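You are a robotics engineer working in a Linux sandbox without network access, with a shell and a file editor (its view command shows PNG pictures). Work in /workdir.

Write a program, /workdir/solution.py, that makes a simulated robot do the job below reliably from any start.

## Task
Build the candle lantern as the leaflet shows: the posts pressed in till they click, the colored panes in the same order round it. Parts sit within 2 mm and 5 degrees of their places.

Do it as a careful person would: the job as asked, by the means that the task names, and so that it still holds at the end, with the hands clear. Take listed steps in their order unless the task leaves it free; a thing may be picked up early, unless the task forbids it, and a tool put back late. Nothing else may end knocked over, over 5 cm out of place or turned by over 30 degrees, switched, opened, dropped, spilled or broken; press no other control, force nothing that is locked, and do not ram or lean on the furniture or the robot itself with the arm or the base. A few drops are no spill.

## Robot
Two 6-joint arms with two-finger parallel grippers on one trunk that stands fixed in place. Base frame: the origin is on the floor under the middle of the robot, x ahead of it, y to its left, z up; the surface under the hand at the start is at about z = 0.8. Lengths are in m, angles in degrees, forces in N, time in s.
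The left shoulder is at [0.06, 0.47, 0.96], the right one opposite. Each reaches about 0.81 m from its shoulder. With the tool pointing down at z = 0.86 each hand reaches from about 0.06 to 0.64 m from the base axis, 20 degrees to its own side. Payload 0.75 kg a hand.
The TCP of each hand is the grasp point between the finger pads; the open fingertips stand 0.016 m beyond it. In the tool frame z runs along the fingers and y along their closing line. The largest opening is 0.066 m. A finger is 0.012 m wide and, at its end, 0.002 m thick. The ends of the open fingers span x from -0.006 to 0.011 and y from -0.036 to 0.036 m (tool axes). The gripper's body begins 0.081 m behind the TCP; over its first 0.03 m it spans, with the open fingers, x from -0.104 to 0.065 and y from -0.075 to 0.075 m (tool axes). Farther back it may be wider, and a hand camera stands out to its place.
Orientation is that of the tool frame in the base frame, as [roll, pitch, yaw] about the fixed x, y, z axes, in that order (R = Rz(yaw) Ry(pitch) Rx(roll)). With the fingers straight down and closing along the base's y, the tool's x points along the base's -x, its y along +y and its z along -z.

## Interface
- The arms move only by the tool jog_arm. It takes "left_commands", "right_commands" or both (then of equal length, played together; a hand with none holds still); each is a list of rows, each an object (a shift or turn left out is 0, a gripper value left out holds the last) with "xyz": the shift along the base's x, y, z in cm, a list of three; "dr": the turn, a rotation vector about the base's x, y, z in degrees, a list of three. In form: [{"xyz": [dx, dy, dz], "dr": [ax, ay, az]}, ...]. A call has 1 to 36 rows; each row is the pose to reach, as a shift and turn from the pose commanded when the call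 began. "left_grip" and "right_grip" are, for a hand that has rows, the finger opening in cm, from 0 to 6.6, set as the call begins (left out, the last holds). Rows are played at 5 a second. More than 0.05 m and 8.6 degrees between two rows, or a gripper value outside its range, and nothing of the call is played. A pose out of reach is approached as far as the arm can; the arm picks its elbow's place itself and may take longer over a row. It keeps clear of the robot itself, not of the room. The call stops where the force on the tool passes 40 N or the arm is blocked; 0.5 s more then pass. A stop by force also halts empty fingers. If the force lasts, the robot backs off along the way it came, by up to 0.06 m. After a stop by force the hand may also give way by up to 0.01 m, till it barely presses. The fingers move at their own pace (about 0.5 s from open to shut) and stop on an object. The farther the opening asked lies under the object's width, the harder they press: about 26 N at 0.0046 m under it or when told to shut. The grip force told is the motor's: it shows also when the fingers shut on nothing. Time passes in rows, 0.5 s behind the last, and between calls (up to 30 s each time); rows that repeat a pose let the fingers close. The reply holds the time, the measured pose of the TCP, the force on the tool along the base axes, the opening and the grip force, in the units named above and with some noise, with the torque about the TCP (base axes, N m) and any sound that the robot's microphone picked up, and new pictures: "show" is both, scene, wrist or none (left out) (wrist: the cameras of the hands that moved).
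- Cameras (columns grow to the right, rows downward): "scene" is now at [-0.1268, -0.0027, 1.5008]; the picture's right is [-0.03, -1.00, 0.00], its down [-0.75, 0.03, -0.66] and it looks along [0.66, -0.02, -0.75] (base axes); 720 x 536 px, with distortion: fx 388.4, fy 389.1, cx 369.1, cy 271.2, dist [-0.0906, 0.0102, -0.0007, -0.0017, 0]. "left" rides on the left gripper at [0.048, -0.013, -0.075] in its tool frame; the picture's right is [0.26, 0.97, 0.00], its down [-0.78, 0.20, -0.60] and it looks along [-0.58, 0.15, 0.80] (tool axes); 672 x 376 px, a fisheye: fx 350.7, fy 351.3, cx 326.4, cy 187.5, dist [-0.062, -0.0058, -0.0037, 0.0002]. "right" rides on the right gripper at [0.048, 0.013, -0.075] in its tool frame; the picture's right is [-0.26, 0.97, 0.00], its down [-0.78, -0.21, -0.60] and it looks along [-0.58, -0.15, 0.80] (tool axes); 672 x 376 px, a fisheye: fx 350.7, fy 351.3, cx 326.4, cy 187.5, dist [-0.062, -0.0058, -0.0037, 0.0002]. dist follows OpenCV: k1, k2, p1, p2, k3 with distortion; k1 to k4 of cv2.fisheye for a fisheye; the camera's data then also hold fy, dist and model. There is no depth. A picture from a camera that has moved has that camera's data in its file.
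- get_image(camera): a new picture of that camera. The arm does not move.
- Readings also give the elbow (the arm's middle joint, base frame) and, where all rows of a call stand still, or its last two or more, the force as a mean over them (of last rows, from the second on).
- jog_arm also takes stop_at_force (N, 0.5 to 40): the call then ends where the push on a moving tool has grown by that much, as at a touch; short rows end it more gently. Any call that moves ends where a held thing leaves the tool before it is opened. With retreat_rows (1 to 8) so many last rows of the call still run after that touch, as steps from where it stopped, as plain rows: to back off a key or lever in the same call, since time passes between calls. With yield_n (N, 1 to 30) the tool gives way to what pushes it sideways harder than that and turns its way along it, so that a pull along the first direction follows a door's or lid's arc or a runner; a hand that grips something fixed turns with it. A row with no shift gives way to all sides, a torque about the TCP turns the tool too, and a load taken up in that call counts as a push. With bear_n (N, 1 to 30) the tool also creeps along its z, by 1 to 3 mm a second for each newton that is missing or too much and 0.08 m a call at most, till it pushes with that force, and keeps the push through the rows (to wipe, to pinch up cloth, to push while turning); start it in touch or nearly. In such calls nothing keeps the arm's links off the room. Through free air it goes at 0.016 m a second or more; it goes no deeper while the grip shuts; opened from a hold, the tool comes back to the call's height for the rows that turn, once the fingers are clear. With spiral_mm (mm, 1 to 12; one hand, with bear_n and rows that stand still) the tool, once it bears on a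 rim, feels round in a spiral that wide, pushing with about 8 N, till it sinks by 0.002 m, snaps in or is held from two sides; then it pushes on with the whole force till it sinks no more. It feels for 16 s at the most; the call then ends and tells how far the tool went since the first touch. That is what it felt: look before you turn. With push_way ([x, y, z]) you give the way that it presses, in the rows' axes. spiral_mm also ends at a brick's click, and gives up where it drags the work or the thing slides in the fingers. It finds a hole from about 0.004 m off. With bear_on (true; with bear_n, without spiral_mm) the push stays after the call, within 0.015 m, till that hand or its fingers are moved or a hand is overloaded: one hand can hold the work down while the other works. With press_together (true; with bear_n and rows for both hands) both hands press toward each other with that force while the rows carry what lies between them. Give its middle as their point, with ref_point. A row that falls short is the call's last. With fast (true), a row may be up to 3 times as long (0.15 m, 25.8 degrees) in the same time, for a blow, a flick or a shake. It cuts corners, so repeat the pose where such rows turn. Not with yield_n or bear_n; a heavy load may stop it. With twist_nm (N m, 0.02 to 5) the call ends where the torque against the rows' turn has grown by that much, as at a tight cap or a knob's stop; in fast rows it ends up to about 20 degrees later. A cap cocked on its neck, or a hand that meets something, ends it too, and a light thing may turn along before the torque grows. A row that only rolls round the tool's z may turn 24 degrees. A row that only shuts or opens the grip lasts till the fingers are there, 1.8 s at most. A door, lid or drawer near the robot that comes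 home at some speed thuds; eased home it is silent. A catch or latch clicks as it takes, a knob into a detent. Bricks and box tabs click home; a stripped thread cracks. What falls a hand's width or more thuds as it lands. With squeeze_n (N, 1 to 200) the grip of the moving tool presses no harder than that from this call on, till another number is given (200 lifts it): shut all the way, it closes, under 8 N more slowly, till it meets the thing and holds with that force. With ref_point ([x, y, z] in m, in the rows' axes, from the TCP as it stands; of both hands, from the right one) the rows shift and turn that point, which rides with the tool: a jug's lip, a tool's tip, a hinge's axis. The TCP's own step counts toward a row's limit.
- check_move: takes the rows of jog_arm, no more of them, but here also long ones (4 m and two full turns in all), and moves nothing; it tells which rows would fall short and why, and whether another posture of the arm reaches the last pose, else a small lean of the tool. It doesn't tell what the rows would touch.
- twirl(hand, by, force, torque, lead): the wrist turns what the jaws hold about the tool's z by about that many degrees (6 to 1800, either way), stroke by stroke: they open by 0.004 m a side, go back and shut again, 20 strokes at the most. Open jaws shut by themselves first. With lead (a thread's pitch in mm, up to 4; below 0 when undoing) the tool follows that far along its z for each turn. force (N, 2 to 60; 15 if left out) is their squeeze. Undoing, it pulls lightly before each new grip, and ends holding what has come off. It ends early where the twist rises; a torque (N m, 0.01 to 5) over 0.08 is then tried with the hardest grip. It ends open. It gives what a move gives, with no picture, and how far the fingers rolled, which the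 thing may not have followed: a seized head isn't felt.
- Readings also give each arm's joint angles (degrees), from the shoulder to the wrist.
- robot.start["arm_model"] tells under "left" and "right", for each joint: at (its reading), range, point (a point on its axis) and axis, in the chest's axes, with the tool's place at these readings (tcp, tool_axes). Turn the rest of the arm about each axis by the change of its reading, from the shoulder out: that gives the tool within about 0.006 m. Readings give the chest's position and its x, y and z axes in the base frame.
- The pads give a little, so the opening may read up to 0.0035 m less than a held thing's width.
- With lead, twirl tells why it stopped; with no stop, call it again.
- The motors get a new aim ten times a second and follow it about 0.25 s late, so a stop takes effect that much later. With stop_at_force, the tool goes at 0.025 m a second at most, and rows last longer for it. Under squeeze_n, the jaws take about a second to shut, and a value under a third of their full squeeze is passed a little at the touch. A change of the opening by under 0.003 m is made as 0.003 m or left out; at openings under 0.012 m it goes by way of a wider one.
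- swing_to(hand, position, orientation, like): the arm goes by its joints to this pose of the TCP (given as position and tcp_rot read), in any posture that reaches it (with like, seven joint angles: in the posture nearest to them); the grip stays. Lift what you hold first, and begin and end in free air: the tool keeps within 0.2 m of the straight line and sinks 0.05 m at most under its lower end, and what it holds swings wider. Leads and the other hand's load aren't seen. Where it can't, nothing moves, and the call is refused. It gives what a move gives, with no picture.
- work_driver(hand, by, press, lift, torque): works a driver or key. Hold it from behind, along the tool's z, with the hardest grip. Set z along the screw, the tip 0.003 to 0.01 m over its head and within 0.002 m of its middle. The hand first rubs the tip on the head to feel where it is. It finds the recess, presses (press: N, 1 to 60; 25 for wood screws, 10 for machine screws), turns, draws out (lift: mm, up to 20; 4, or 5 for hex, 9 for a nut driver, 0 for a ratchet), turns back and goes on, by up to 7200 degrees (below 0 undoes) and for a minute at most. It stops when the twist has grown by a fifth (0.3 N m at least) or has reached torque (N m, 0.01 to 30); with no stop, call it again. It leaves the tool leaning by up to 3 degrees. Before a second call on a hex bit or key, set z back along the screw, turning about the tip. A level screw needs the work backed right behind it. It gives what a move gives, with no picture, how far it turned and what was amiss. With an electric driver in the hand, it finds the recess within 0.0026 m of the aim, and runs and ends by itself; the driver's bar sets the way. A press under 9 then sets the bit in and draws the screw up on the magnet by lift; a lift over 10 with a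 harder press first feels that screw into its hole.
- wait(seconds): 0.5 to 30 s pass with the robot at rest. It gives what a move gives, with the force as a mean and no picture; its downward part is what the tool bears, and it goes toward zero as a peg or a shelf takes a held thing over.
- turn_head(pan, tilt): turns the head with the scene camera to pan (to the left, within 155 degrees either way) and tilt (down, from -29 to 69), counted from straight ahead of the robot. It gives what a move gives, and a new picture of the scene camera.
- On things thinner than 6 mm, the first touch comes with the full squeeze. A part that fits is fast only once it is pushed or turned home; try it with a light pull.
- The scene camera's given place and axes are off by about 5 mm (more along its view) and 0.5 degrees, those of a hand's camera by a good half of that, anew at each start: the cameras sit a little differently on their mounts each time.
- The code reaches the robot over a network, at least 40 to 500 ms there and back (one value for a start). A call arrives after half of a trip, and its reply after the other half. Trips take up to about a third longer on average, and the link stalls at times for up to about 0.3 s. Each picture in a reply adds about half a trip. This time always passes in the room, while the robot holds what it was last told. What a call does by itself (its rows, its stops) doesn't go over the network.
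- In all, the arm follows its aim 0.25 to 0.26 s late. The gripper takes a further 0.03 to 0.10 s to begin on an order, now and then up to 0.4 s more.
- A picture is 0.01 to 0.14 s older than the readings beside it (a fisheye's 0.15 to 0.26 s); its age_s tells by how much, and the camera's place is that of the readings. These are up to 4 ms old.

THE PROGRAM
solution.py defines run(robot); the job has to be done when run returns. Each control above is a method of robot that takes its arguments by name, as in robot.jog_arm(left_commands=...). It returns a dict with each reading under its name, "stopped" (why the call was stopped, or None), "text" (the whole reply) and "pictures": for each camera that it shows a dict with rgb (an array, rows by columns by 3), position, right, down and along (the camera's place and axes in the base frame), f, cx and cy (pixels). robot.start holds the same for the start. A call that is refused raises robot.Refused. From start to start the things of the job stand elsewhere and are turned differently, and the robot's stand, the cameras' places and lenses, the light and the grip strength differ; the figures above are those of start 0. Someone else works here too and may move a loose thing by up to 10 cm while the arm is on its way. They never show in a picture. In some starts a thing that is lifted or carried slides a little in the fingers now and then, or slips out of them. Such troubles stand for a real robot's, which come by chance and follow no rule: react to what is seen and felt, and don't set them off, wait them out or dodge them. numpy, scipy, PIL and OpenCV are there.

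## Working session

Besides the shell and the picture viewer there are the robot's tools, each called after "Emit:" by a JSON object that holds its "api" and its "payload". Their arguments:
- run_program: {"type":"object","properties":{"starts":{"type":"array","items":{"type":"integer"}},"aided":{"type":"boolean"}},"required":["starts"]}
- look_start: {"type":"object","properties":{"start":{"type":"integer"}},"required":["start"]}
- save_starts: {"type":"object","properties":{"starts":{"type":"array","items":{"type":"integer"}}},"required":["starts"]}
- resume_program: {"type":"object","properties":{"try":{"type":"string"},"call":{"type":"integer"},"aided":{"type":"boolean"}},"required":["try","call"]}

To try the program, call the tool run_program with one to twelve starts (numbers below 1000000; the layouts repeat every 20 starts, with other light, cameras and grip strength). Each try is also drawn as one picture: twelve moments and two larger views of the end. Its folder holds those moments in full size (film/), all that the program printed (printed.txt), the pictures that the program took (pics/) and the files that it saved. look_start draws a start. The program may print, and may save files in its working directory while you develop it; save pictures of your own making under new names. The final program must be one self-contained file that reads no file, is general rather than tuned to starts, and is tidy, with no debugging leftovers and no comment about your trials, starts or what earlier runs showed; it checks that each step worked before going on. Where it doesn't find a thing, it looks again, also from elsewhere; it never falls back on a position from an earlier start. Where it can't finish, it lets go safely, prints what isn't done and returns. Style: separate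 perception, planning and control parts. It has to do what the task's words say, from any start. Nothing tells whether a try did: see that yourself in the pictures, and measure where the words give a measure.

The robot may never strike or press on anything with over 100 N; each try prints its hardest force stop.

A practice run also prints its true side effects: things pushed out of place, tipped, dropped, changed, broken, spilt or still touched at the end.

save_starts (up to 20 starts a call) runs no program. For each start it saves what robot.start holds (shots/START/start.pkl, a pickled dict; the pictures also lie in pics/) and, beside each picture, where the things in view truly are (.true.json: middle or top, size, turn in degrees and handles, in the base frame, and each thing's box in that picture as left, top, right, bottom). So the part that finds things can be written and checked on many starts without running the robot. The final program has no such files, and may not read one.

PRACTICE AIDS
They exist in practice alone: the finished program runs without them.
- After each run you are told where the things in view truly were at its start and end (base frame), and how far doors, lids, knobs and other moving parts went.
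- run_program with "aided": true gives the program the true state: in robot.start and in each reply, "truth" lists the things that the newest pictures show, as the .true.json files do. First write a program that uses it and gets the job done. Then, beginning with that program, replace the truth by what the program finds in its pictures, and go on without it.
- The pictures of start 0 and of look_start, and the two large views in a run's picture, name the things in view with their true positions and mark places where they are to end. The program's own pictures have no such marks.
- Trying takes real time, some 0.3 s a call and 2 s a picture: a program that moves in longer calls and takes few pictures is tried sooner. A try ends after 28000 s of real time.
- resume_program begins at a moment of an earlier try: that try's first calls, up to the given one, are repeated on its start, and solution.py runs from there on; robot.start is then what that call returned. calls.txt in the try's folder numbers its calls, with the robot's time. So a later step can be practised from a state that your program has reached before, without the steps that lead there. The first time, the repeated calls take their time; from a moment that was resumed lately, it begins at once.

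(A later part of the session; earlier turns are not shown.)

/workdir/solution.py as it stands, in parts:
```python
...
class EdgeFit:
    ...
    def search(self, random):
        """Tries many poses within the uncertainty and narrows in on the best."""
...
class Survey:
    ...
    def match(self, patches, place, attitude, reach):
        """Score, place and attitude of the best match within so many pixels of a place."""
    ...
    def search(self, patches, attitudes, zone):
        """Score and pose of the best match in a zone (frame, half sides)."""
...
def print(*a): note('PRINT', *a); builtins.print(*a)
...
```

```bash
cd /workdir && cat src/b_picture.py src/c_belief.py
```

```text
# ======================================================================================
# Perception: pictures, and the belief about arms and parts that is fitted to their edges
# ======================================================================================

class Picture:
    """One camera picture with its lens, and the edges in it."""

    DIRECTIONS = 8

    def __init__(self, data):
        self.rgb = data["rgb"].astype(np.float32)
        self.size = np.array(self.rgb.shape[1::-1])
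        self.focal, self.centre = np.array([data["f"], data["fy"]]), np.array([data["cx"], data["cy"]])
        self.distortion, self.fisheye = np.array(data["dist"]), data["model"] == "fisheye"
        axes = np.array([data["right"], data["down"], data["along"]]).T
        self.pose = posed(Rotation.from_matrix(axes).as_matrix(), data["position"])
        self.gaps = None

    def project(self, points):
        """Pixels of points that are given in the camera's frame."""
        xy, z, k = points[..., :2], points[..., 2:], self.distortion
        if self.fisheye:
            radius = np.linalg.norm(xy, axis=-1, keepdims=True) + 1e-12
            angle = np.minimum(np.arctan2(radius, z), 1.35)
            return xy / radius * angle * np.polyval([*k[::-1], 1], angle ** 2) * self.focal + self.centre
        xy = np.clip(xy / np.maximum(z, 0.01), -1.6, 1.6)
        square = np.sum(xy ** 2, axis=-1, keepdims=True)
        slant = np.array([k[3], k[2]])
        bent = xy * (np.polyval([k[4], k[1], k[0], 1], square) + 2 * (xy @ slant)[..., None]) + square * slant
        return bent * self.focal + self.centre

    def project_edges(self, points, directions):
        """Pixels of edge points, and the edges' normals there."""
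        pixels = self.project(points)
        along = unit(self.project(points + 1e-4 * directions) - pixels)
        return pixels, along[..., ::-1] * (-1, 1)

    def sample(self, pixels):
        grid = pixels.astype(np.float32).reshape(len(pixels), -1, 2)
        values = cv2.remap(self.rgb, grid, None, cv2.INTER_CUBIC, borderMode=cv2.BORDER_REPLICATE)
        return values.reshape(*pixels.shape[:-1], 3)

    def shows(self, pixels):
        inside = np.all((pixels > 4) & (pixels < self.size - 5), axis=-1)
        return inside & (np.linalg.norm(pixels - self.centre, axis=-1) < (335 if self.fisheye else np.inf))

    def edge_gaps(self, pixels, normals):
        """How far each pixel is from an edge that runs the same way."""
        if self.gaps is None:
            smooth = cv2.GaussianBlur(np.log(self.rgb + 20), None, 1.0)
            across, down = (cv2.Sobel(smooth, cv2.CV_32F, *order) / 8 for order in ((1, 0), (0, 1)))
            edges = cv2.Canny((across * 1000).astype(np.int16), (down * 1000).astype(np.int16), 18, 32,
                              L2gradient=True) > 0
            angle = np.arctan2(2 * np.sum(across * down, 2), np.sum(across ** 2 - down ** 2, 2)) / 2
            sector = np.pi / self.DIRECTIONS
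            self.gaps = np.array([cv2.distanceTransform(
                np.uint8(~(edges & (np.abs(wrap(angle - k * sector, np.pi)) < sector))), cv2.DIST_L2, 3)
                for k in range(self.DIRECTIONS)])
        column, row = np.moveaxis(np.clip(np.rint(pixels), 0, self.size - 1).astype(int), -1, 0)
        way = np.rint(np.arctan2(normals[..., 1], normals[..., 0]) / np.pi * self.DIRECTIONS).astype(int)
        return self.gaps[way % self.DIRECTIONS, row, column]

    def find_edges(self, pixels, normals, reach):
        """For each pixel, the offset along its normal to the most likely edge, and that edge's weight."""
        offsets = np.arange(-reach - 1.5, reach + 1.6, 0.25)
        line = pixels[:, None] + offsets[:, None] * normals[:, None]
        along = normals[:, None, ::-1] * (1, -1)
        profile = sum(self.sample(line + k * along) for k in (-1.2, 0, 1.2)) / 3
        slope = np.linalg.norm(profile[:, 6:] - profile[:, :-6], axis=2)
        offsets = offsets[3:-3]
        contrast = slope / (profile[:, 3:-3].mean(2) + 20)
        peaks = np.zeros(slope.shape, bool)
        peaks[:, 1:-1] = (slope[:, 1:-1] >= slope[:, :-2]) & (slope[:, 1:-1] > slope[:, 2:])
        merit = peaks * np.minimum(contrast, 0.3) * np.exp(-(offsets / reach) ** 2)
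        rows, best = np.arange(len(pixels)), np.clip(merit.argmax(1), 1, len(offsets) - 2)
        before, peak, after = (slope[rows, best + k] for k in (-1, 0, 1))
        fine = np.clip((before - after) / (before - 2 * peak + after - 1e-9) / 2, -1, 1) * 0.25
        return offsets[best] + fine, peaks[rows, best] * np.clip((contrast[rows, best] - 0.04) / 0.12, 0, 1)


def finger_shape(side, hand):
    """The blade's outline at the tip; the finger on the camera's side shows other edges than its mate."""
    mirror = 1 if hand == "left" else -1
    near = (((8.5, -1.75, 14.4), (17.8, -22.9, -33)), ((7.8, -0.1, 14.5), (-0.4, 0.2, 15)),
            ((-1.2, 0.1, 15.2), (-17.6, -4.5, -29.9)))
    far = (((8.4, 1.2, 14.9), (17.2, 21.1, -29.6)), ((-1.8, 0.1, 13.5), (-16.7, 4.3, -27.6)))
    shape = Shape()
    for ends in (near if side == -mirror else far):
        shape.line(*np.array(ends) * (1, mirror, 1))
    return shape


FINGER_HULLS = [ConvexHull(MM * np.array(corners)) for corners in (
    [(8.5, 0, 15), (8.5, 2, 15), (-1.5, 0, 15), (18, 22, -31), (18, 3, -31), (-17, 4, -29),
     (-29, 8, -65), (23, 28, -60), (-29, 40, -65), (21, 4, -60)],
    [(18 + 11.5 * np.cos(a), y, -52 + 11.5 * np.sin(a)) for a in np.arange(0, 6.2, 0.5) for y in (4, 25)])]


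def behind_finger(points, eye, margin):
    """Which points a finger hides; points and eye are in the frame of the finger on the side of +y."""
    hidden = np.zeros(len(points), bool)
    for hull in FINGER_HULLS:
        normals, levels = hull.equations[:, :3], hull.equations[:, 3] - margin
        rate = (eye - points) @ normals.T + 1e-12
        crossing = -(points @ normals.T + levels) / rate
        hidden |= np.where(rate < 0, crossing, 0).max(1).clip(0) < np.where(rate > 0, crossing, 1).min(1).clip(max=1)
    return hidden


@dataclass
class Body:
    shape: Shape
    pose: np.ndarray
    parent: str = None
    slack: np.ndarray = None  # how far it may have slid unnoticed
    fast: bool = False        # it is one piece with its parent


@dataclass
class Sighting:
    """How well a part's edges matched a picture."""
    points: int = 0
    match: float = 0.0

    def __bool__(self):
        return self.points >= 12 and self.match > 0.5

    @property
    def missing(self):
        """It would have shown if it were there."""
        return self.points >= 25 and not self


class Belief:
    """A Kalman filter over the arms' joint offsets, the cameras' mounts and the poses of the parts.

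    A part's pose is relative to its parent: the room, a hand, or the part that it is fixed to.
    """

    OFFSET_SPREAD = np.array([0.8, 0.5, 0.5, 2.5, 1.6, 2.5]) * DEG
    MOUNT_SPREAD = spread(1.8, 1.8, 0.3, 0.3)
    PLAY_SPREAD = spread(0.4, 0.4, 0.15, 0.15)
    GRIP_SLACK = np.array([3 * MM, 0.3 * MM, 4 * MM, 0.5 * DEG, 4 * DEG, 0.5 * DEG])
    TABLE_SLACK = spread(6, 0, 0, 4)

    def __init__(self, mounts):
        self.mounts = mounts
        self.linkages = {hand: Linkage(hand) for hand in HANDS}
        self.joints, self.openings, self.newly_read = {}, {}, True
        self.bodies, self.blocks = {}, {}
        self.mean, self.covariance = np.zeros(0), np.zeros((0, 0))
        self.random = np.random.default_rng(0)
        for hand in HANDS:
            self.restart((hand, "offsets"), self.OFFSET_SPREAD)
            self.restart((hand, "mount"), self.MOUNT_SPREAD)
            self.restart((hand, "play"), self.PLAY_SPREAD)

    def restart(self, key, deviations):
        if key not in self.blocks:
            self.blocks[key] = slice(len(self.mean), len(self.mean) + 6)
            self.mean, self.covariance = np.pad(self.mean, (0, 6)), np.pad(self.covariance, (0, 6))
        block = self.blocks[key]
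        self.mean[block] = self.covariance[block] = self.covariance[:, block] = 0
        self.covariance[block, block] = np.diag(deviations ** 2)

    def doubt(self, key, deviations):
        self.covariance[self.blocks[key], self.blocks[key]] += np.diag(deviations ** 2)

    def doubt_together(self, names, deviations):
        """Adds an error that the poses of these parts share."""
        for first, second in itertools.product(names, names):
            self.covariance[self.blocks[first], self.blocks[second]] += np.diag(deviations ** 2)

    def place(self, name, shape, pose, deviations, parent=None):
        """Starts afresh with a part at this pose in the room."""
        slack = self.GRIP_SLACK if parent in HANDS else None if parent else self.TABLE_SLACK
        self.bodies[name] = Body(shape, inverse(self.pose(parent)) @ pose, parent, slack, fast=not deviations.any())
        self.restart(name, deviations)

    def children(self, parent):
        return [name for name, body in self.bodies.items() if body.parent == parent]

    def pieces(self, name):
        """A part and those that are fast to it."""
        return [name] + [child for child in self.children(name) if self.bodies[child].fast]

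    def compound(self, name):
        shape = self.bodies[name].shape
        for piece in self.pieces(name)[1:]:
            shape = shape.joined(self.bodies[piece].shape, self.bodies[piece].pose)
        return shape

    def middle(self, name):
        return apply(self.pose(name), self.compound(name).cloud().mean(0))

    def offsets(self, hand):
        return self.mean[self.blocks[hand, "offsets"]]

    def pose(self, name, state=None):
        """The pose in the room of a part, a hand's tool, a finger (hand, side) or a camera (hand, "mount")."""
        state = self.mean if state is None else state
        if name is None:
            return np.eye(4)
        if name in HANDS:
            tool = self.linkages[name].tool(self.joints[name] + state[self.blocks[name, "offsets"]])
            return tool @ nudge(state[self.blocks[name, "play"]])
        if name in self.bodies:
            body = self.bodies[name]
            pivot = shift() if body.parent in HANDS else shift(*body.pose[:3, 3])
            return self.pose(body.parent, state) @ pivot @ nudge(state[self.blocks[name]]) @ inverse(pivot) @ body.pose
        hand, which = name
        if which == "mount":
            mount, step = self.mounts[hand], state[self.blocks[name]]
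            return self.pose(hand, state) @ posed(turn(step[3:]) @ mount, mount[:3, 3] + step[:3])
        return self.pose(hand, state) @ shift(y=which * self.openings[hand] / 2)

    def relative(self, name, frame, state=None):
        return inverse(self.pose(frame, state)) @ self.pose(name, state)

    def chain(self, name):
        """The blocks of the state on which a pose depends."""
        if name is None:
            return set()
        if name in HANDS:
            return {(name, "offsets"), (name, "play")}
        if name in self.bodies:
            return {name} | self.chain(self.bodies[name].parent)
        return ({name} & set(self.blocks)) | self.chain(name[0])

    def linearised(self, name, frame, state):
        """A relative pose and its derivative by the state."""
        pose = self.relative(name, frame, state)
        slopes = np.zeros((6, len(state)))
        for key in self.chain(name) ^ self.chain(frame):
            for k in range(self.blocks[key].start, self.blocks[key].stop):
                varied = state.copy()
                varied[k] += 1e-6
                change = (inverse(pose) @ self.relative(name, frame, varied) - np.eye(4)) / 1e-6
                slopes[:, k] = *change[:3, 3], change[2, 1], change[0, 2], change[1, 0]
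        return pose, slopes

    def uncertainty(self, name, frame):
        slopes = self.linearised(name, frame, self.mean)[1]
        return slopes @ self.covariance @ slopes.T + 1e-12 * np.eye(6)

    def correct(self, name, frame, pose, information, gradient):
        """Takes in a measured relative pose, given as a quadratic cost about that pose."""
        state = self.mean
        for _ in range(3):
            predicted, slopes = self.linearised(name, frame, state)
            shared = self.covariance @ slopes.T
            gain = shared @ np.linalg.inv(np.eye(6) + information @ slopes @ shared)
            miss = step_of(inverse(pose) @ predicted) + slopes @ (self.mean - state)
            state = self.mean - gain @ (gradient + information @ miss)
        self.mean = state
        self.covariance = self.covariance - gain @ information @ shared.T
        self.covariance = (self.covariance + self.covariance.T) / 2

    def observe(self, hand, picture, names):
        """Fits the named parts to a hand's picture, one after the other, and tells how well each was seen."""
        for each in HANDS * self.newly_read:
            self.restart((each, "play"), self.PLAY_SPREAD)
        self.newly_read = False
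        if self.openings[hand] > 40 * MM:
            for side in (-1, 1):
                self.track(hand, picture, (hand, side), finger_shape(side, hand))
        return {name: self.track(hand, picture, name, self.compound(name)) for name in names}

    def unhidden(self, name, camera, points):
        """Which points of a part, given in the camera's frame, neither a hand nor another part hides."""
        clear = np.ones(len(points), bool)
        if name in self.bodies:
            points = points - 0.5 * MM * unit(points)
            for hand, side in itertools.product(HANDS, (-1, 1)):
                view = np.diag([1, side, 1, 1]) @ self.relative(camera, (hand, side))
                margin = 0.0 if self.bodies[name].parent == hand == camera[0] else 1.2 * MM
                clear &= ~behind_finger(apply(view, points), view[:3, 3], margin)
            view = self.relative(camera, OTHER[camera[0]])
            clear &= ~GRIPPER.hides(apply(view, points), view[:3, 3], 0)
            for other in self.bodies.keys() - {*self.pieces(name), *MATS}:
                view = self.relative(camera, other)
                margin = 0.0 if self.bodies[name].parent == other else 0.8 * MM
                clear &= ~self.bodies[other].shape.hides(apply(view, points), view[:3, 3], margin)
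        return clear

    def visible_edges(self, picture, camera, name, shape, pose):
        """Evenly spaced edge points of a part at this pose before the camera that can be told apart."""
        eye = inverse(pose)[:3, 3]
        points, directions = shape.outline(eye)
        pixels = picture.project(apply(pose, points))
        lengths = np.linalg.norm(picture.project(apply(pose, points + MM * directions)) - pixels, axis=1)
        keep = (np.diff(np.cumsum(lengths) // 4.5, prepend=0) > 0) & picture.shows(pixels)
        points, directions = points[keep], directions[keep]
        keep = ~shape.hides(points, eye, -0.1 * MM) & self.unhidden(name, camera, apply(pose, points))
        points, directions = points[keep], directions[keep]
        pixels, normals = picture.project_edges(apply(pose, points), directions @ pose[:3, :3].T)
        apart = pixels[None] - pixels[:, None]
        across = np.abs(np.sum(apart * normals[:, None], 2))
        crowded = np.any((np.linalg.norm(apart, axis=2) < 4.2) & (across > 0.5) & (across < 3)
                         & (np.abs(normals @ normals.T) > 0.97), axis=1)
        aside = 0.3 * MM * unit(np.cross(directions, points - eye))
        inner = np.all([shape.hides(2 * points - eye + side * aside, eye, 0) for side in (-1, 1)], axis=0)
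        return points[~(crowded & inner)], directions[~(crowded & inner)]

    def track(self, hand, picture, name, shape):
        """Fits one part. If it matches clearly better where it may have slid to, that place is taken."""
        camera = (hand, "mount")

        def fitted():
            fit = EdgeFit(picture, self.relative(name, camera), self.uncertainty(name, camera),
                          lambda pose: self.visible_edges(picture, camera, name, shape, pose))
            fit.run(self.random)
            return fit

        fit = fitted()
        if name in self.bodies and self.bodies[name].slack is not None and fit.sighting.match < 0.93:
            covariance = self.covariance.copy()
            self.doubt(name, self.bodies[name].slack)
            moved = fitted()
            telling = moved.sighting.points >= 45 or self.bodies[name].parent == hand
            if telling and moved.sighting and moved.sighting.match > fit.sighting.match + 0.06:
                fit = moved
            else:
                self.covariance = covariance
        if fit.sighting:
            self.correct(name, camera, fit.pose, fit.information, fit.gradient)
        return fit.sighting


class EdgeFit:
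    """Finds the pose of one part before a camera, near a predicted one, at which its edges lie on the picture's."""

    EDGE_NOISE, INDEPENDENT_POINTS = 0.4, 40

    def __init__(self, picture, predicted, covariance, edges_at):
        self.picture, self.predicted, self.covariance, self.edges_at = picture, predicted, covariance, edges_at
        self.pose, self.sighting = predicted, Sighting()
        self.information = self.gradient = self.points = self.directions = None

    def pixels(self):
        return self.picture.project_edges(apply(self.pose, self.points), self.directions @ self.pose[:3, :3].T)

    def slopes(self):
        """How each edge pixel moves with a step of the pose."""
        def at(step):
            return self.picture.project(apply(self.pose @ nudge(step), self.points))
        return np.stack([at(step) - at(0 * step) for step in 1e-6 * np.eye(6)], axis=-1) / 1e-6

    def search(self, random):
        """Tries many poses within the uncertainty and narrows in on the best."""
        root = np.linalg.cholesky(self.covariance)
        slopes = self.slopes().reshape(-1, 6) @ root
        stiffness = slopes.T @ slopes / len(self.points)
        blur = np.sqrt(np.trace(stiffness))
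        if blur < 1.5:
            return
        some = random.permutation(len(self.points))[:70]
        points, normals = self.points[some], self.pixels()[1][some]
        draws = 1.2 * random.standard_normal((int(np.clip(400 * blur, 1000, 9000)), 6))
        for tolerance in [t for t in (10, 6, 4) if t < blur] + [2.5, 2]:
            steps = draws @ root.T
            moved = np.einsum("kij,nj->kni", Rotation.from_rotvec(steps[:, 3:]).as_matrix(), points) + steps[:, None, :3]
            pixels = self.picture.project(apply(self.predicted, moved))
            hits = np.maximum(0, 1 - (self.picture.edge_gaps(pixels, normals[None]) / tolerance) ** 2)
            score = np.where(self.picture.shows(pixels), hits, 0.4).mean(1) - 0.004 * np.sum(draws ** 2, 1)
            best = np.argsort(-score)[:40]
            self.pose = self.predicted @ nudge(steps[best[0]])
            scatter = np.linalg.inv(stiffness / (0.3 * tolerance) ** 2 + 4 * np.eye(6))
            draws = np.repeat(draws[best], 40, 0) + random.multivariate_normal(np.zeros(6), scatter, 1600)

    def refine(self, reach):
        pixels, normals = self.pixels()
        offsets, weights = self.picture.find_edges(pixels, normals, reach)
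        slopes = np.einsum("ni,nik->nk", normals, self.slopes())
        prior = np.linalg.inv(self.covariance)
        strayed = step_of(inverse(self.predicted) @ self.pose)
        scale = min(1, self.INDEPENDENT_POINTS / (weights.sum() + 1e-9)) / self.EDGE_NOISE ** 2
        step = np.zeros(6)
        for _ in range(8):
            trust = scale * weights / (1 + ((slopes @ step - offsets) / (reach / 4)) ** 2)
            self.information = slopes.T * trust @ slopes
            step = np.linalg.solve(self.information + prior, slopes.T @ (trust * offsets) - prior @ strayed)
        misses = slopes @ step - offsets
        self.pose, self.gradient = self.pose @ nudge(step), slopes.T @ (trust * misses)
        self.sighting = Sighting(len(pixels), float(np.mean((np.abs(misses) < 1) & (weights > 0.1))))

    def run(self, random):
        for reach in (None, 4, 2.5, 2):
            self.points, self.directions = self.edges_at(self.pose)
            if len(self.points) < 12:
                self.sighting = Sighting(len(self.points))
                return
            if reach is None:
                self.search(random)
            else:
                self.refine(reach)
```

```bash
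cd /workdir && cat src/m_arm.py; cat dev/dbg.py dev/truth.py dev/y2.py dev/y4.py dev/y4c.py dev/mk.sh dev/ed.py
```

```text
# ======================================================================================
# Control: soft, sticky joints are brought to the poses that the belief asks for
# ======================================================================================

def read_pose(reply, hand):
    rotation = Rotation.from_euler("xyz", reply[f"{hand}_tcp_rot"], degrees=True).as_matrix()
    return posed(rotation, reply[f"{hand}_position"])


class Mishap(Exception):
    """Something went wrong that another try may put right."""


class Rig:
    """The link to the robot: every reply updates the readings that the belief builds on."""

    def __init__(self, robot):
        self.robot, self.reply, self.sounds = robot, robot.start, []
        self.belief = Belief({hand: inverse(read_pose(robot.start, hand)) @ Picture(robot.start["pictures"][hand]).pose
                              for hand in HANDS})
        self.take(robot.start)
        self.arms = {hand: Arm(self, hand) for hand in HANDS}

    def take(self, reply):
        if reply.get("heard"):
            self.sounds.append(str(reply["heard"]))
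        for hand in HANDS:
            if f"{hand}_position" in reply:
                self.reply, self.belief.newly_read = reply, True
                self.belief.joints[hand] = self.belief.linkages[hand].solve(read_pose(reply, hand))
                self.belief.openings[hand] = reply[f"{hand}_width"]
        return reply

    def call(self, control, **arguments):
        try:
            return self.take(getattr(self.robot, control)(**arguments))
        except self.robot.Refused as refusal:
            raise Mishap(f"the robot refused a call ({refusal})") from None

    def picture(self, camera):
        return Picture(self.call("get_image", camera=camera)["pictures"][camera])

    def head_picture(self, pan, tilt):
        return Picture(self.call("turn_head", pan=pan, tilt=tilt)["pictures"]["scene"])

    def heard(self, sound):
        return any(sound in text for text in self.sounds)


class Arm:
    """One arm. A joint stops short of its command by its friction band and sags under gravity."""

    BAND = np.array([0.24, 0.70, 0.47, 0.18, 0.15, 0.35]) * DEG
    SAG = np.array([0.11, 0.11, 0.11, 0.9, 0.7, 0.9]) * DEG
    GIVE = np.array([0.22, 0.22, 0.26, 1.2, 1.0, 1.2]) * DEG
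    MASSES = ((1.3, 1, (0.03, 0, 0.15)), (1.0, 2, (0, 0, 0.17)), (1.1, 5, (0, 0, 0.09)))
    ROW_SHIFT, ROW_TURN, ROWS = 0.036, 7 * DEG, 36

    def __init__(self, rig, hand):
        self.rig, self.hand, self.belief = rig, hand, rig.belief
        self.linkage = rig.belief.linkages[hand]
        self.aim = read_pose(rig.reply, hand)

    @property
    def joints(self):
        return self.belief.joints[self.hand]

    @property
    def command(self):
        return self.linkage.solve(self.aim)

    @property
    def tool(self):
        return self.belief.pose(self.hand)

    @property
    def opening(self):
        return self.belief.openings[self.hand]

    @property
    def force(self):
        return np.array(self.rig.reply[f"{self.hand}_contact_force"])

    def joints_for(self, pose):
        """The readings at which the tool is truly at this pose."""
        play = nudge(self.belief.mean[self.belief.blocks[self.hand, "play"]])
        return self.linkage.solve(pose @ inverse(play)) - self.belief.offsets(self.hand)

    def resting(self, joints):
        """The command that holds these joint angles in the middle of the friction bands."""
        frames, torque = self.linkage.frames(joints), np.zeros(6)
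        for mass, link, centre in self.MASSES:
            torque[:link + 1] -= 9.8 * mass * self.linkage.jacobian(joints, apply(frames[link], centre))[2, :link + 1]
        return joints - self.SAG * torque

    def play(self, commands, grip=None, may_stop=False, **options):
        """Plays joint commands as rows and keeps track of the commanded pose."""
        poses = []
        for command in commands:
            pose, last = self.linkage.tool(command), poses[-1] if poses else self.aim
            distance, angle = gap_between(last, pose)
            count = int(max(distance / 0.048, angle / (8.3 * DEG))) + 1
            poses += [between(last, pose, (k + 1) / count) for k in range(count)]
        if grip is not None:
            options[f"{self.hand}_grip"] = float(np.clip(grip * 100, 0, 6.6))
        for first in range(0, len(poses), self.ROWS):
            part = poses[first:first + self.ROWS]
            rows = [{"xyz": (100 * (pose - self.aim)[:3, 3]).tolist(),
                     "dr": (step_of(pose @ inverse(self.aim))[3:] / DEG).tolist()} for pose in part]
            reply = self.rig.call("jog_arm", **{f"{self.hand}_commands": rows}, **options)
            self.aim = part[-1]
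            trouble = reply["stopped"] or next((key for key in reply if "out of reach" in key), None)
            if trouble:
                self.aim = read_pose(reply, self.hand)
                note('STOPPED', reply["text"])
                if may_stop:
                    break
                raise Mishap(f"the {self.hand} arm was stopped: {trouble}")
        return reply

    def follow(self, route, dwell=2, **options):
        """Leads the joints along a route of readings, each command ahead by the friction band."""
        route = np.array([self.joints, *route])
        lead, commands = np.zeros(6), []
        for before, joints in zip(route, route[1:]):
            lead = np.clip(lead + 8 * (joints - before), -self.BAND, self.BAND)
            commands.append(self.resting(joints) + lead)
        return self.play(commands + commands[-1:] * dwell + [self.resting(route[-1])], **options)

    def move(self, *poses, stride=ROW_SHIFT, **options):
        """Moves the tool along straight lines through the poses."""
        stops, route = [self.tool, *poses], []
        for start, end in zip(stops, poses):
            distance, angle = gap_between(start, end)
            count = int(max(distance / stride, angle / self.ROW_TURN)) + 1
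            route += [self.joints_for(between(start, end, (k + 1) / count)) for k in range(count)]
        return self.follow(route, **options)

    def relax(self):
        return self.follow([self.joints], dwell=0)

    def press(self, point, force):
        """Commands a straight downward push at a point on the tool."""
        torque = -force * self.linkage.jacobian(self.joints, point)[2]
        end = self.resting(self.joints) + self.GIVE * torque + self.BAND * np.tanh(torque)
        return self.play([*np.linspace(self.command, end, 5)[1:], end, end], may_stop=True)

    def grip(self, opening, **options):
        return self.play([self.command] * 4, grip=opening, **options)

    def anchor(self):
        """Gives the arm a command that is known exactly, by way of a swing to where it stands."""
        pose = self.linkage.tool(self.resting(self.joints))
        self.rig.call("swing_to", hand=self.hand, position=pose[:3, 3].tolist(),
                      orientation=Rotation.from_matrix(pose[:3, :3]).as_euler("xyz", degrees=True).tolist())
        self.aim = pose

    def look(self, *names):
        return self.belief.observe(self.hand, self.rig.picture(self.hand), names)


class Descent:
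    """Brings a point on the tool down on a spot to within a fraction of a millimetre.

    Shoulder, elbow and wrist pitch always arrive sliding the same way, so their lag repeats and is learnt.
    The other joints stick while those move; they are stepped, or for the pan crept, till they are right.
    """

    LIFTING = np.array([0, 1, 1, 0, 1, 0], bool)
    RUN_UP = np.array([0, 0.6, 1, 0, 1, 0]) * DEG
    LEAST_STEP = {3: 0.7 * DEG, 5: 0.25 * DEG}
    BREAKAWAY, PAN_LAG, PAN_GAIN = 0.48 * DEG, 0.25 * DEG, 7
    WEIGHTS = np.array([1, 1, 1, 0.05, 0.05, 0.05])

    def __init__(self, arm):
        self.arm, self.trim, self.landings = arm, np.zeros(6), 0
        self.goal = self.way = self.senses = self.height = None

    def rates(self, point, twist, free):
        """Changes of the free joints that best give a shift of the point and a turn."""
        rates = np.zeros(6)
        slopes = self.arm.linkage.jacobian(self.arm.joints, point)[:, free]
        rates[free] = np.linalg.lstsq(slopes * self.WEIGHTS[:, None], twist * self.WEIGHTS, rcond=None)[0]
        return rates

    def aim(self, tool, point):
        """Finds the readings that put the point where this tool pose has it; joints nearly right stay."""
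        joints = self.arm.joints
        self.way = self.rates(point, -np.eye(6)[2], self.LIFTING)
        if self.senses is None:
            self.senses = self.LIFTING * np.where(self.way * 10 * MM < -0.15 * DEG, -1, 1)
        miss = self.arm.joints_for(tool) - joints
        twist = self.arm.linkage.jacobian(joints, point) @ miss
        free = np.ones(6, bool)
        for joint, least in self.LEAST_STEP.items():
            free[joint] = abs(miss[joint]) > least
            miss = self.rates(point, twist, free)
        self.goal = joints + miss

    def stuck_miss(self, point, half):
        """How far the joints that stick keep the point, and the ends of an edge through it, from the goal."""
        twist = self.arm.linkage.jacobian(self.arm.joints, point) @ (~self.LIFTING * (self.goal - self.arm.joints))
        return np.linalg.norm(twist[:2]) + half * abs(twist[5])

    def commands(self, heights, sense=1, run_up=0.0, steady=False):
        """Commands for these heights over the spot, on the way down (sense 1) or up (sense -1)."""
        pan, roll = (self.goal - self.arm.joints)[[0, 5]]
        lead = sense * self.senses * self.arm.BAND
        lead[0] = np.clip((self.PAN_GAIN - 1) * pan, -self.PAN_LAG, self.PAN_LAG)
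        lead[5] = np.sign(roll) * max(0, self.BREAKAWAY - abs(roll))
        if steady:
            lead[0] = np.clip(lead[0] + pan, -self.PAN_LAG, self.PAN_LAG) - pan
        extra = self.senses * np.maximum(0, self.RUN_UP - self.senses * self.way * 10 * MM)
        return [self.arm.resting(self.goal - height * self.way - share * extra) + lead + self.trim
                for height, share in zip(heights, np.broadcast_to(run_up, len(heights)))]

    def hover(self, height):
        """Backs off and comes down to this height over the spot."""
        shares, self.height = np.array([2 / 3, 1 / 3, 0, 0]), height
        self.arm.play(self.commands([height + 10 * MM] * 2, -1, 1.0) + self.commands(height + 10 * MM * shares, 1, shares))

    def learn(self):
        """Takes the lag of the lifting joints from a hover."""
        self.landings += 1
        self.trim += self.LIFTING * (self.goal - self.height * self.way - self.arm.joints) / (self.landings + 0.4)

    def sink(self, distance):
        """Goes on down from the last height."""
        heights = self.height - distance * np.array([0.2, 0.4, 0.6, 0.8, 1, 1])
        self.height = heights[-1]
        self.arm.play(self.commands(heights, steady=True))


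# ---- development helpers
import pickle, time
np.set_printoptions(linewidth=200, suppress=True, precision=2)
class Logged:
    def __init__(s, robot):
        s.r, s.start, s.Refused, s.log = robot, robot.start, robot.Refused, [('start', {}, robot.start)]
    def __getattr__(s, name):
        def f(**kw):
            out = getattr(s.r, name)(**kw)
            s.log.append((name, kw, out))
            return out
        return f
    def save(s):
        slim = [(n, k, {a: b for a, b in r.items() if a != 'pictures'}) for n, k, r in s.log]
        pickle.dump(slim, open('log.pkl', 'wb'))
def truth_of(reply, name, near=None):
    ts = [t for t in reply.get('truth', []) if name in t['name']]
    if near is not None: ts.sort(key=lambda t: np.linalg.norm(np.array(t['centre'][:2]) - near[:2]))
    return [(t['centre'], t['yaw'], t['tilt']) for t in ts[:1]]
def fmt(T):
    s = step_of(T); return '%s mm %s deg' % ((s[:3] / MM).round(2), (s[3:] / DEG).round(1))
def overlay(belief, hand, picture, names, tag):
    im = cv2.resize((255 * (picture.rgb[:, :, ::-1] / 255.) ** .7).astype(np.uint8), None, fx=2, fy=2, interpolation=cv2.INTER_CUBIC)
    for k, n in enumerate(names):
        T = belief.relative(n, (hand, 'mount')); P, D = belief.visible_edges(picture, (hand, 'mount'), n, belief.compound(n), T)
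        for u in picture.project(apply(T, P)):
            cv2.circle(im, tuple(np.round(((u + .5) * 2 - .5) * 16).astype(int).tolist()), 14, [(0, 255, 0), (255, 255, 0), (255, 0, 255), (0, 255, 255)][k % 4], -1, cv2.LINE_AA, 4)
    cv2.imwrite('ov_%s.jpg' % tag, im[::-1, ::-1])
def dbg_look(self, *names):
    pic = self.rig.picture(self.hand); n = len(self.rig.robot.log) - 1
    before = pickle.dumps((self.belief.mean, self.belief.covariance, self.belief.blocks, {k: (b.pose, b.parent, b.slack, b.fast) for k, b in self.belief.bodies.items()}, self.belief.joints, self.belief.openings, self.belief.mounts))
    open('bel_%03d.pkl' % n, 'wb').write(pickle.dumps((self.hand, names, before)))
    seen = self.belief.observe(self.hand, pic, names)
    overlay(self.belief, self.hand, pic, names, '%03d_%s' % (n, self.hand))
    note('  look', n, self.hand, ' '.join('%s:%d/%.2f' % (k, v.points, v.match) for k, v in seen.items()))
    return seen
Arm.look = dbg_look
def status(arm, tag=''):
    r = arm.rig.reply; h = arm.hand
    note(tag, '#%d t%.0f' % (len(arm.rig.robot.log) - 1, r['time_s']), 'F', r[h + '_contact_force'], 'w', r[h + '_width'], r['stopped'] or '', *[(k, r[k]) for k in r if not k.startswith(('left_', 'right_', 'chest', 'head', 'time', 'text', 'truth', 'pict', 'stopp')) and 'allow' not in k])
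def run(robot):
    robot = Logged(robot)
    try: experiment(robot)
    finally: robot.save()
import builtins
def note(*a): open('out.txt', 'a').write(' '.join(map(str, a)) + '\n')
def print(*a): note('PRINT', *a); builtins.print(*a)
def true_offset(builder, name, seat):
    r = builder.rig.robot.log[-1][2]; tr = r.get('truth') or []
    pl = [true_pose(t)[1] for t in tr if t['name'] == 'lantern plinth']
    P = builder.belief.pose('plinth') @ seat
    ts = [t for t in tr if t['name'] in TRUE_KINDS and name.endswith(true_pose(t)[0])]
    if not ts: return 'no truth'
    t = min(ts, key=lambda t: np.linalg.norm(true_pose(t)[1][:3, 3] - P[:3, 3]))
    return 'true', t['centre'], t['yaw'], t['tilt'], ('rel', (apply(inverse(pl[0]), true_pose(t)[1][:3, 3]) / MM).round(1).tolist()) if pl else ''

# ---- development helpers: seeding from the truth
TRUE_KINDS = {'lantern plinth': ('plinth', 9), 'votive candle': ('candle', -24), 'lantern top': ('top', -28.5), 'grooved post': ('post', -50.5)}
TRUE_KINDS.update({c + ' pane': (c + ' pane', -49) for c in ('pink', 'blue', 'green', 'yellow')})
def true_pose(t):
    name, dz = TRUE_KINDS[t['name']]
    R = turn(Z * t['yaw'] * DEG)
    return name, posed(R, np.array(t['centre']) + Z * dz * MM)
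def seed(belief, planner, truth):
    posts = sorted([t for t in truth if t['name'] == 'grooved post'], key=lambda t: t['centre'][1])
    for t in truth:
        if t['name'] in TRUE_KINDS:
            name, pose = true_pose(t)
            if name == 'post': name = ('first', 'second', 'third', 'fourth')[posts.index(t)] + ' post'
            belief.place(name, kind_of(name).shape, pose, spread(4, .5 if name == 'plinth' else 1, .2 if name == 'plinth' else 1, 2))
    posts = [belief.pose(n) for n in belief.bodies if n.endswith('post')]; panes = [belief.pose(n) for n in belief.bodies if n.endswith('pane')]
    mats = [level(*np.mean(posts, 0)[:2, 3], MAT_TOP, wrap(yaw_of(posts[0]), np.pi / 2)) @ shift(x=-.055), level(*np.mean(panes, 0)[:2, 3], MAT_TOP, wrap(yaw_of(panes[0]), np.pi / 2)) @ shift(y=.065)]
    for n, T in zip(MATS, mats): belief.place(n, MAT, T, spread(3, .5, .2, 1))
    planner.boards = mats
def experiment(robot):
    b = Builder(robot)
    try: b.build()
    except Exception:
        import traceback; print(traceback.format_exc())
    print('END', b.rig.reply['time_s'], 'left', [s.name for s in b.steps])
def experiment(robot):
    """lets each listed part fall once, early on its way, to practise the recovery"""
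    b = Builder(robot)
    b.steps = b.steps[:LAST]
    real, dropped, rnd = b.carry, set(), np.random.default_rng(int(robot.start['left_position'][0] * 1e4))
    def carry(step, seat):
        if any(d in step.name for d in DROP) and step.name not in dropped:
            dropped.add(step.name); arm = b.arms[step.hand]
            rim = apply(b.belief.pose("plinth") @ seat, Z * (step.kind.foot + step.kind.depth))
            goal = b.planner.within_reach(step.hand, b.tool_for(step, seat, step.kind.depth + max(.022, Planner.SAFE_HEIGHT - rim[2])), rim)
            route = b.planner.route(step.hand, goal, arm.opening)[0]
            here = arm.tool[:3, 3]; far = rnd.uniform(.01, .09)
            k = next((i for i, p in enumerate(route) if np.linalg.norm((p[:3, 3] - here)[:2]) > far), len(route) - 1)
            arm.move(*route[:k + 1]); arm.grip(arm.opening + .012); arm.grip(0)
            note('DROPPED', step.name, fmt(arm.tool))
            raise Mishap('practice drop')
        return real(step, seat)
    b.carry = carry
    try: b.build()
    except Exception:
        import traceback; print(traceback.format_exc())
    print('END', b.rig.reply['time_s'], 'left', [s.name for s in b.steps], b.doubts)
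LAST, DROP = 5, ('first','fourth')
#!/bin/bash
cd /workdir; cat src/[a-y]_*.py dev/truth.py dev/dbg.py "$@" > solution.py; python3 -m py_compile solution.py && echo built
def sub(path, old, new, count=1):
    path='/workdir/src/'+{'a':'a_geometry','b':'b_picture','c':'c_belief','d':'d_survey','g':'g_plan','m':'m_arm','p':'p_job'}[path]+'.py'
    s=open(path).read(); assert s.count(old)>=1,(path,old); open(path,'w').write(s.replace(old,new,count))
def cut(path, start, end, new):
    path='/workdir/src/'+{'a':'a_geometry','b':'b_picture','c':'c_belief','d':'d_survey','g':'g_plan','m':'m_arm','p':'p_job'}[path]+'.py'
    s=open(path).read(); a=s.index(start); b=s.index(end,a) if end else len(s); open(path,'w').write(s[:a]+new+s[b:])
```

```bash
cd /workdir && cat > dev/final.py <<'EOF'
"""concatenates src into the tidy solution.py, without the development calls"""
import glob, re, sys, py_compile
text = ''.join(open(f).read() for f in sorted(glob.glob('/workdir/src/[a-y]_*.py')))
lines = [l for l in text.split('\n') if not re.match(r'\s*(note\(|status\(|self\.score = score)', l)]
out = '\n'.join(lines).rstrip('\n') + '\n'
assert not re.search(r'\b(note|status|fmt|true_offset)\(', out)
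path = sys.argv[1] if len(sys.argv) > 1 else '/workdir/solution.py'
open(path, 'w').write(out)
py_compile.compile(path, doraise=True)
print(len(lines), 'lines; longest', max(map(len, lines)), '; over 120:', sum(len(l) > 120 for l in lines))
EOF
python3 dev/final.py && python3 -m pyflakes solution.py 2>&1 | head; cp solution.py final_v029.py; cp -r src src_v029
```

```text
1978 lines; longest 130 ; over 120: 24
python3.13: No module named pyflakes
```

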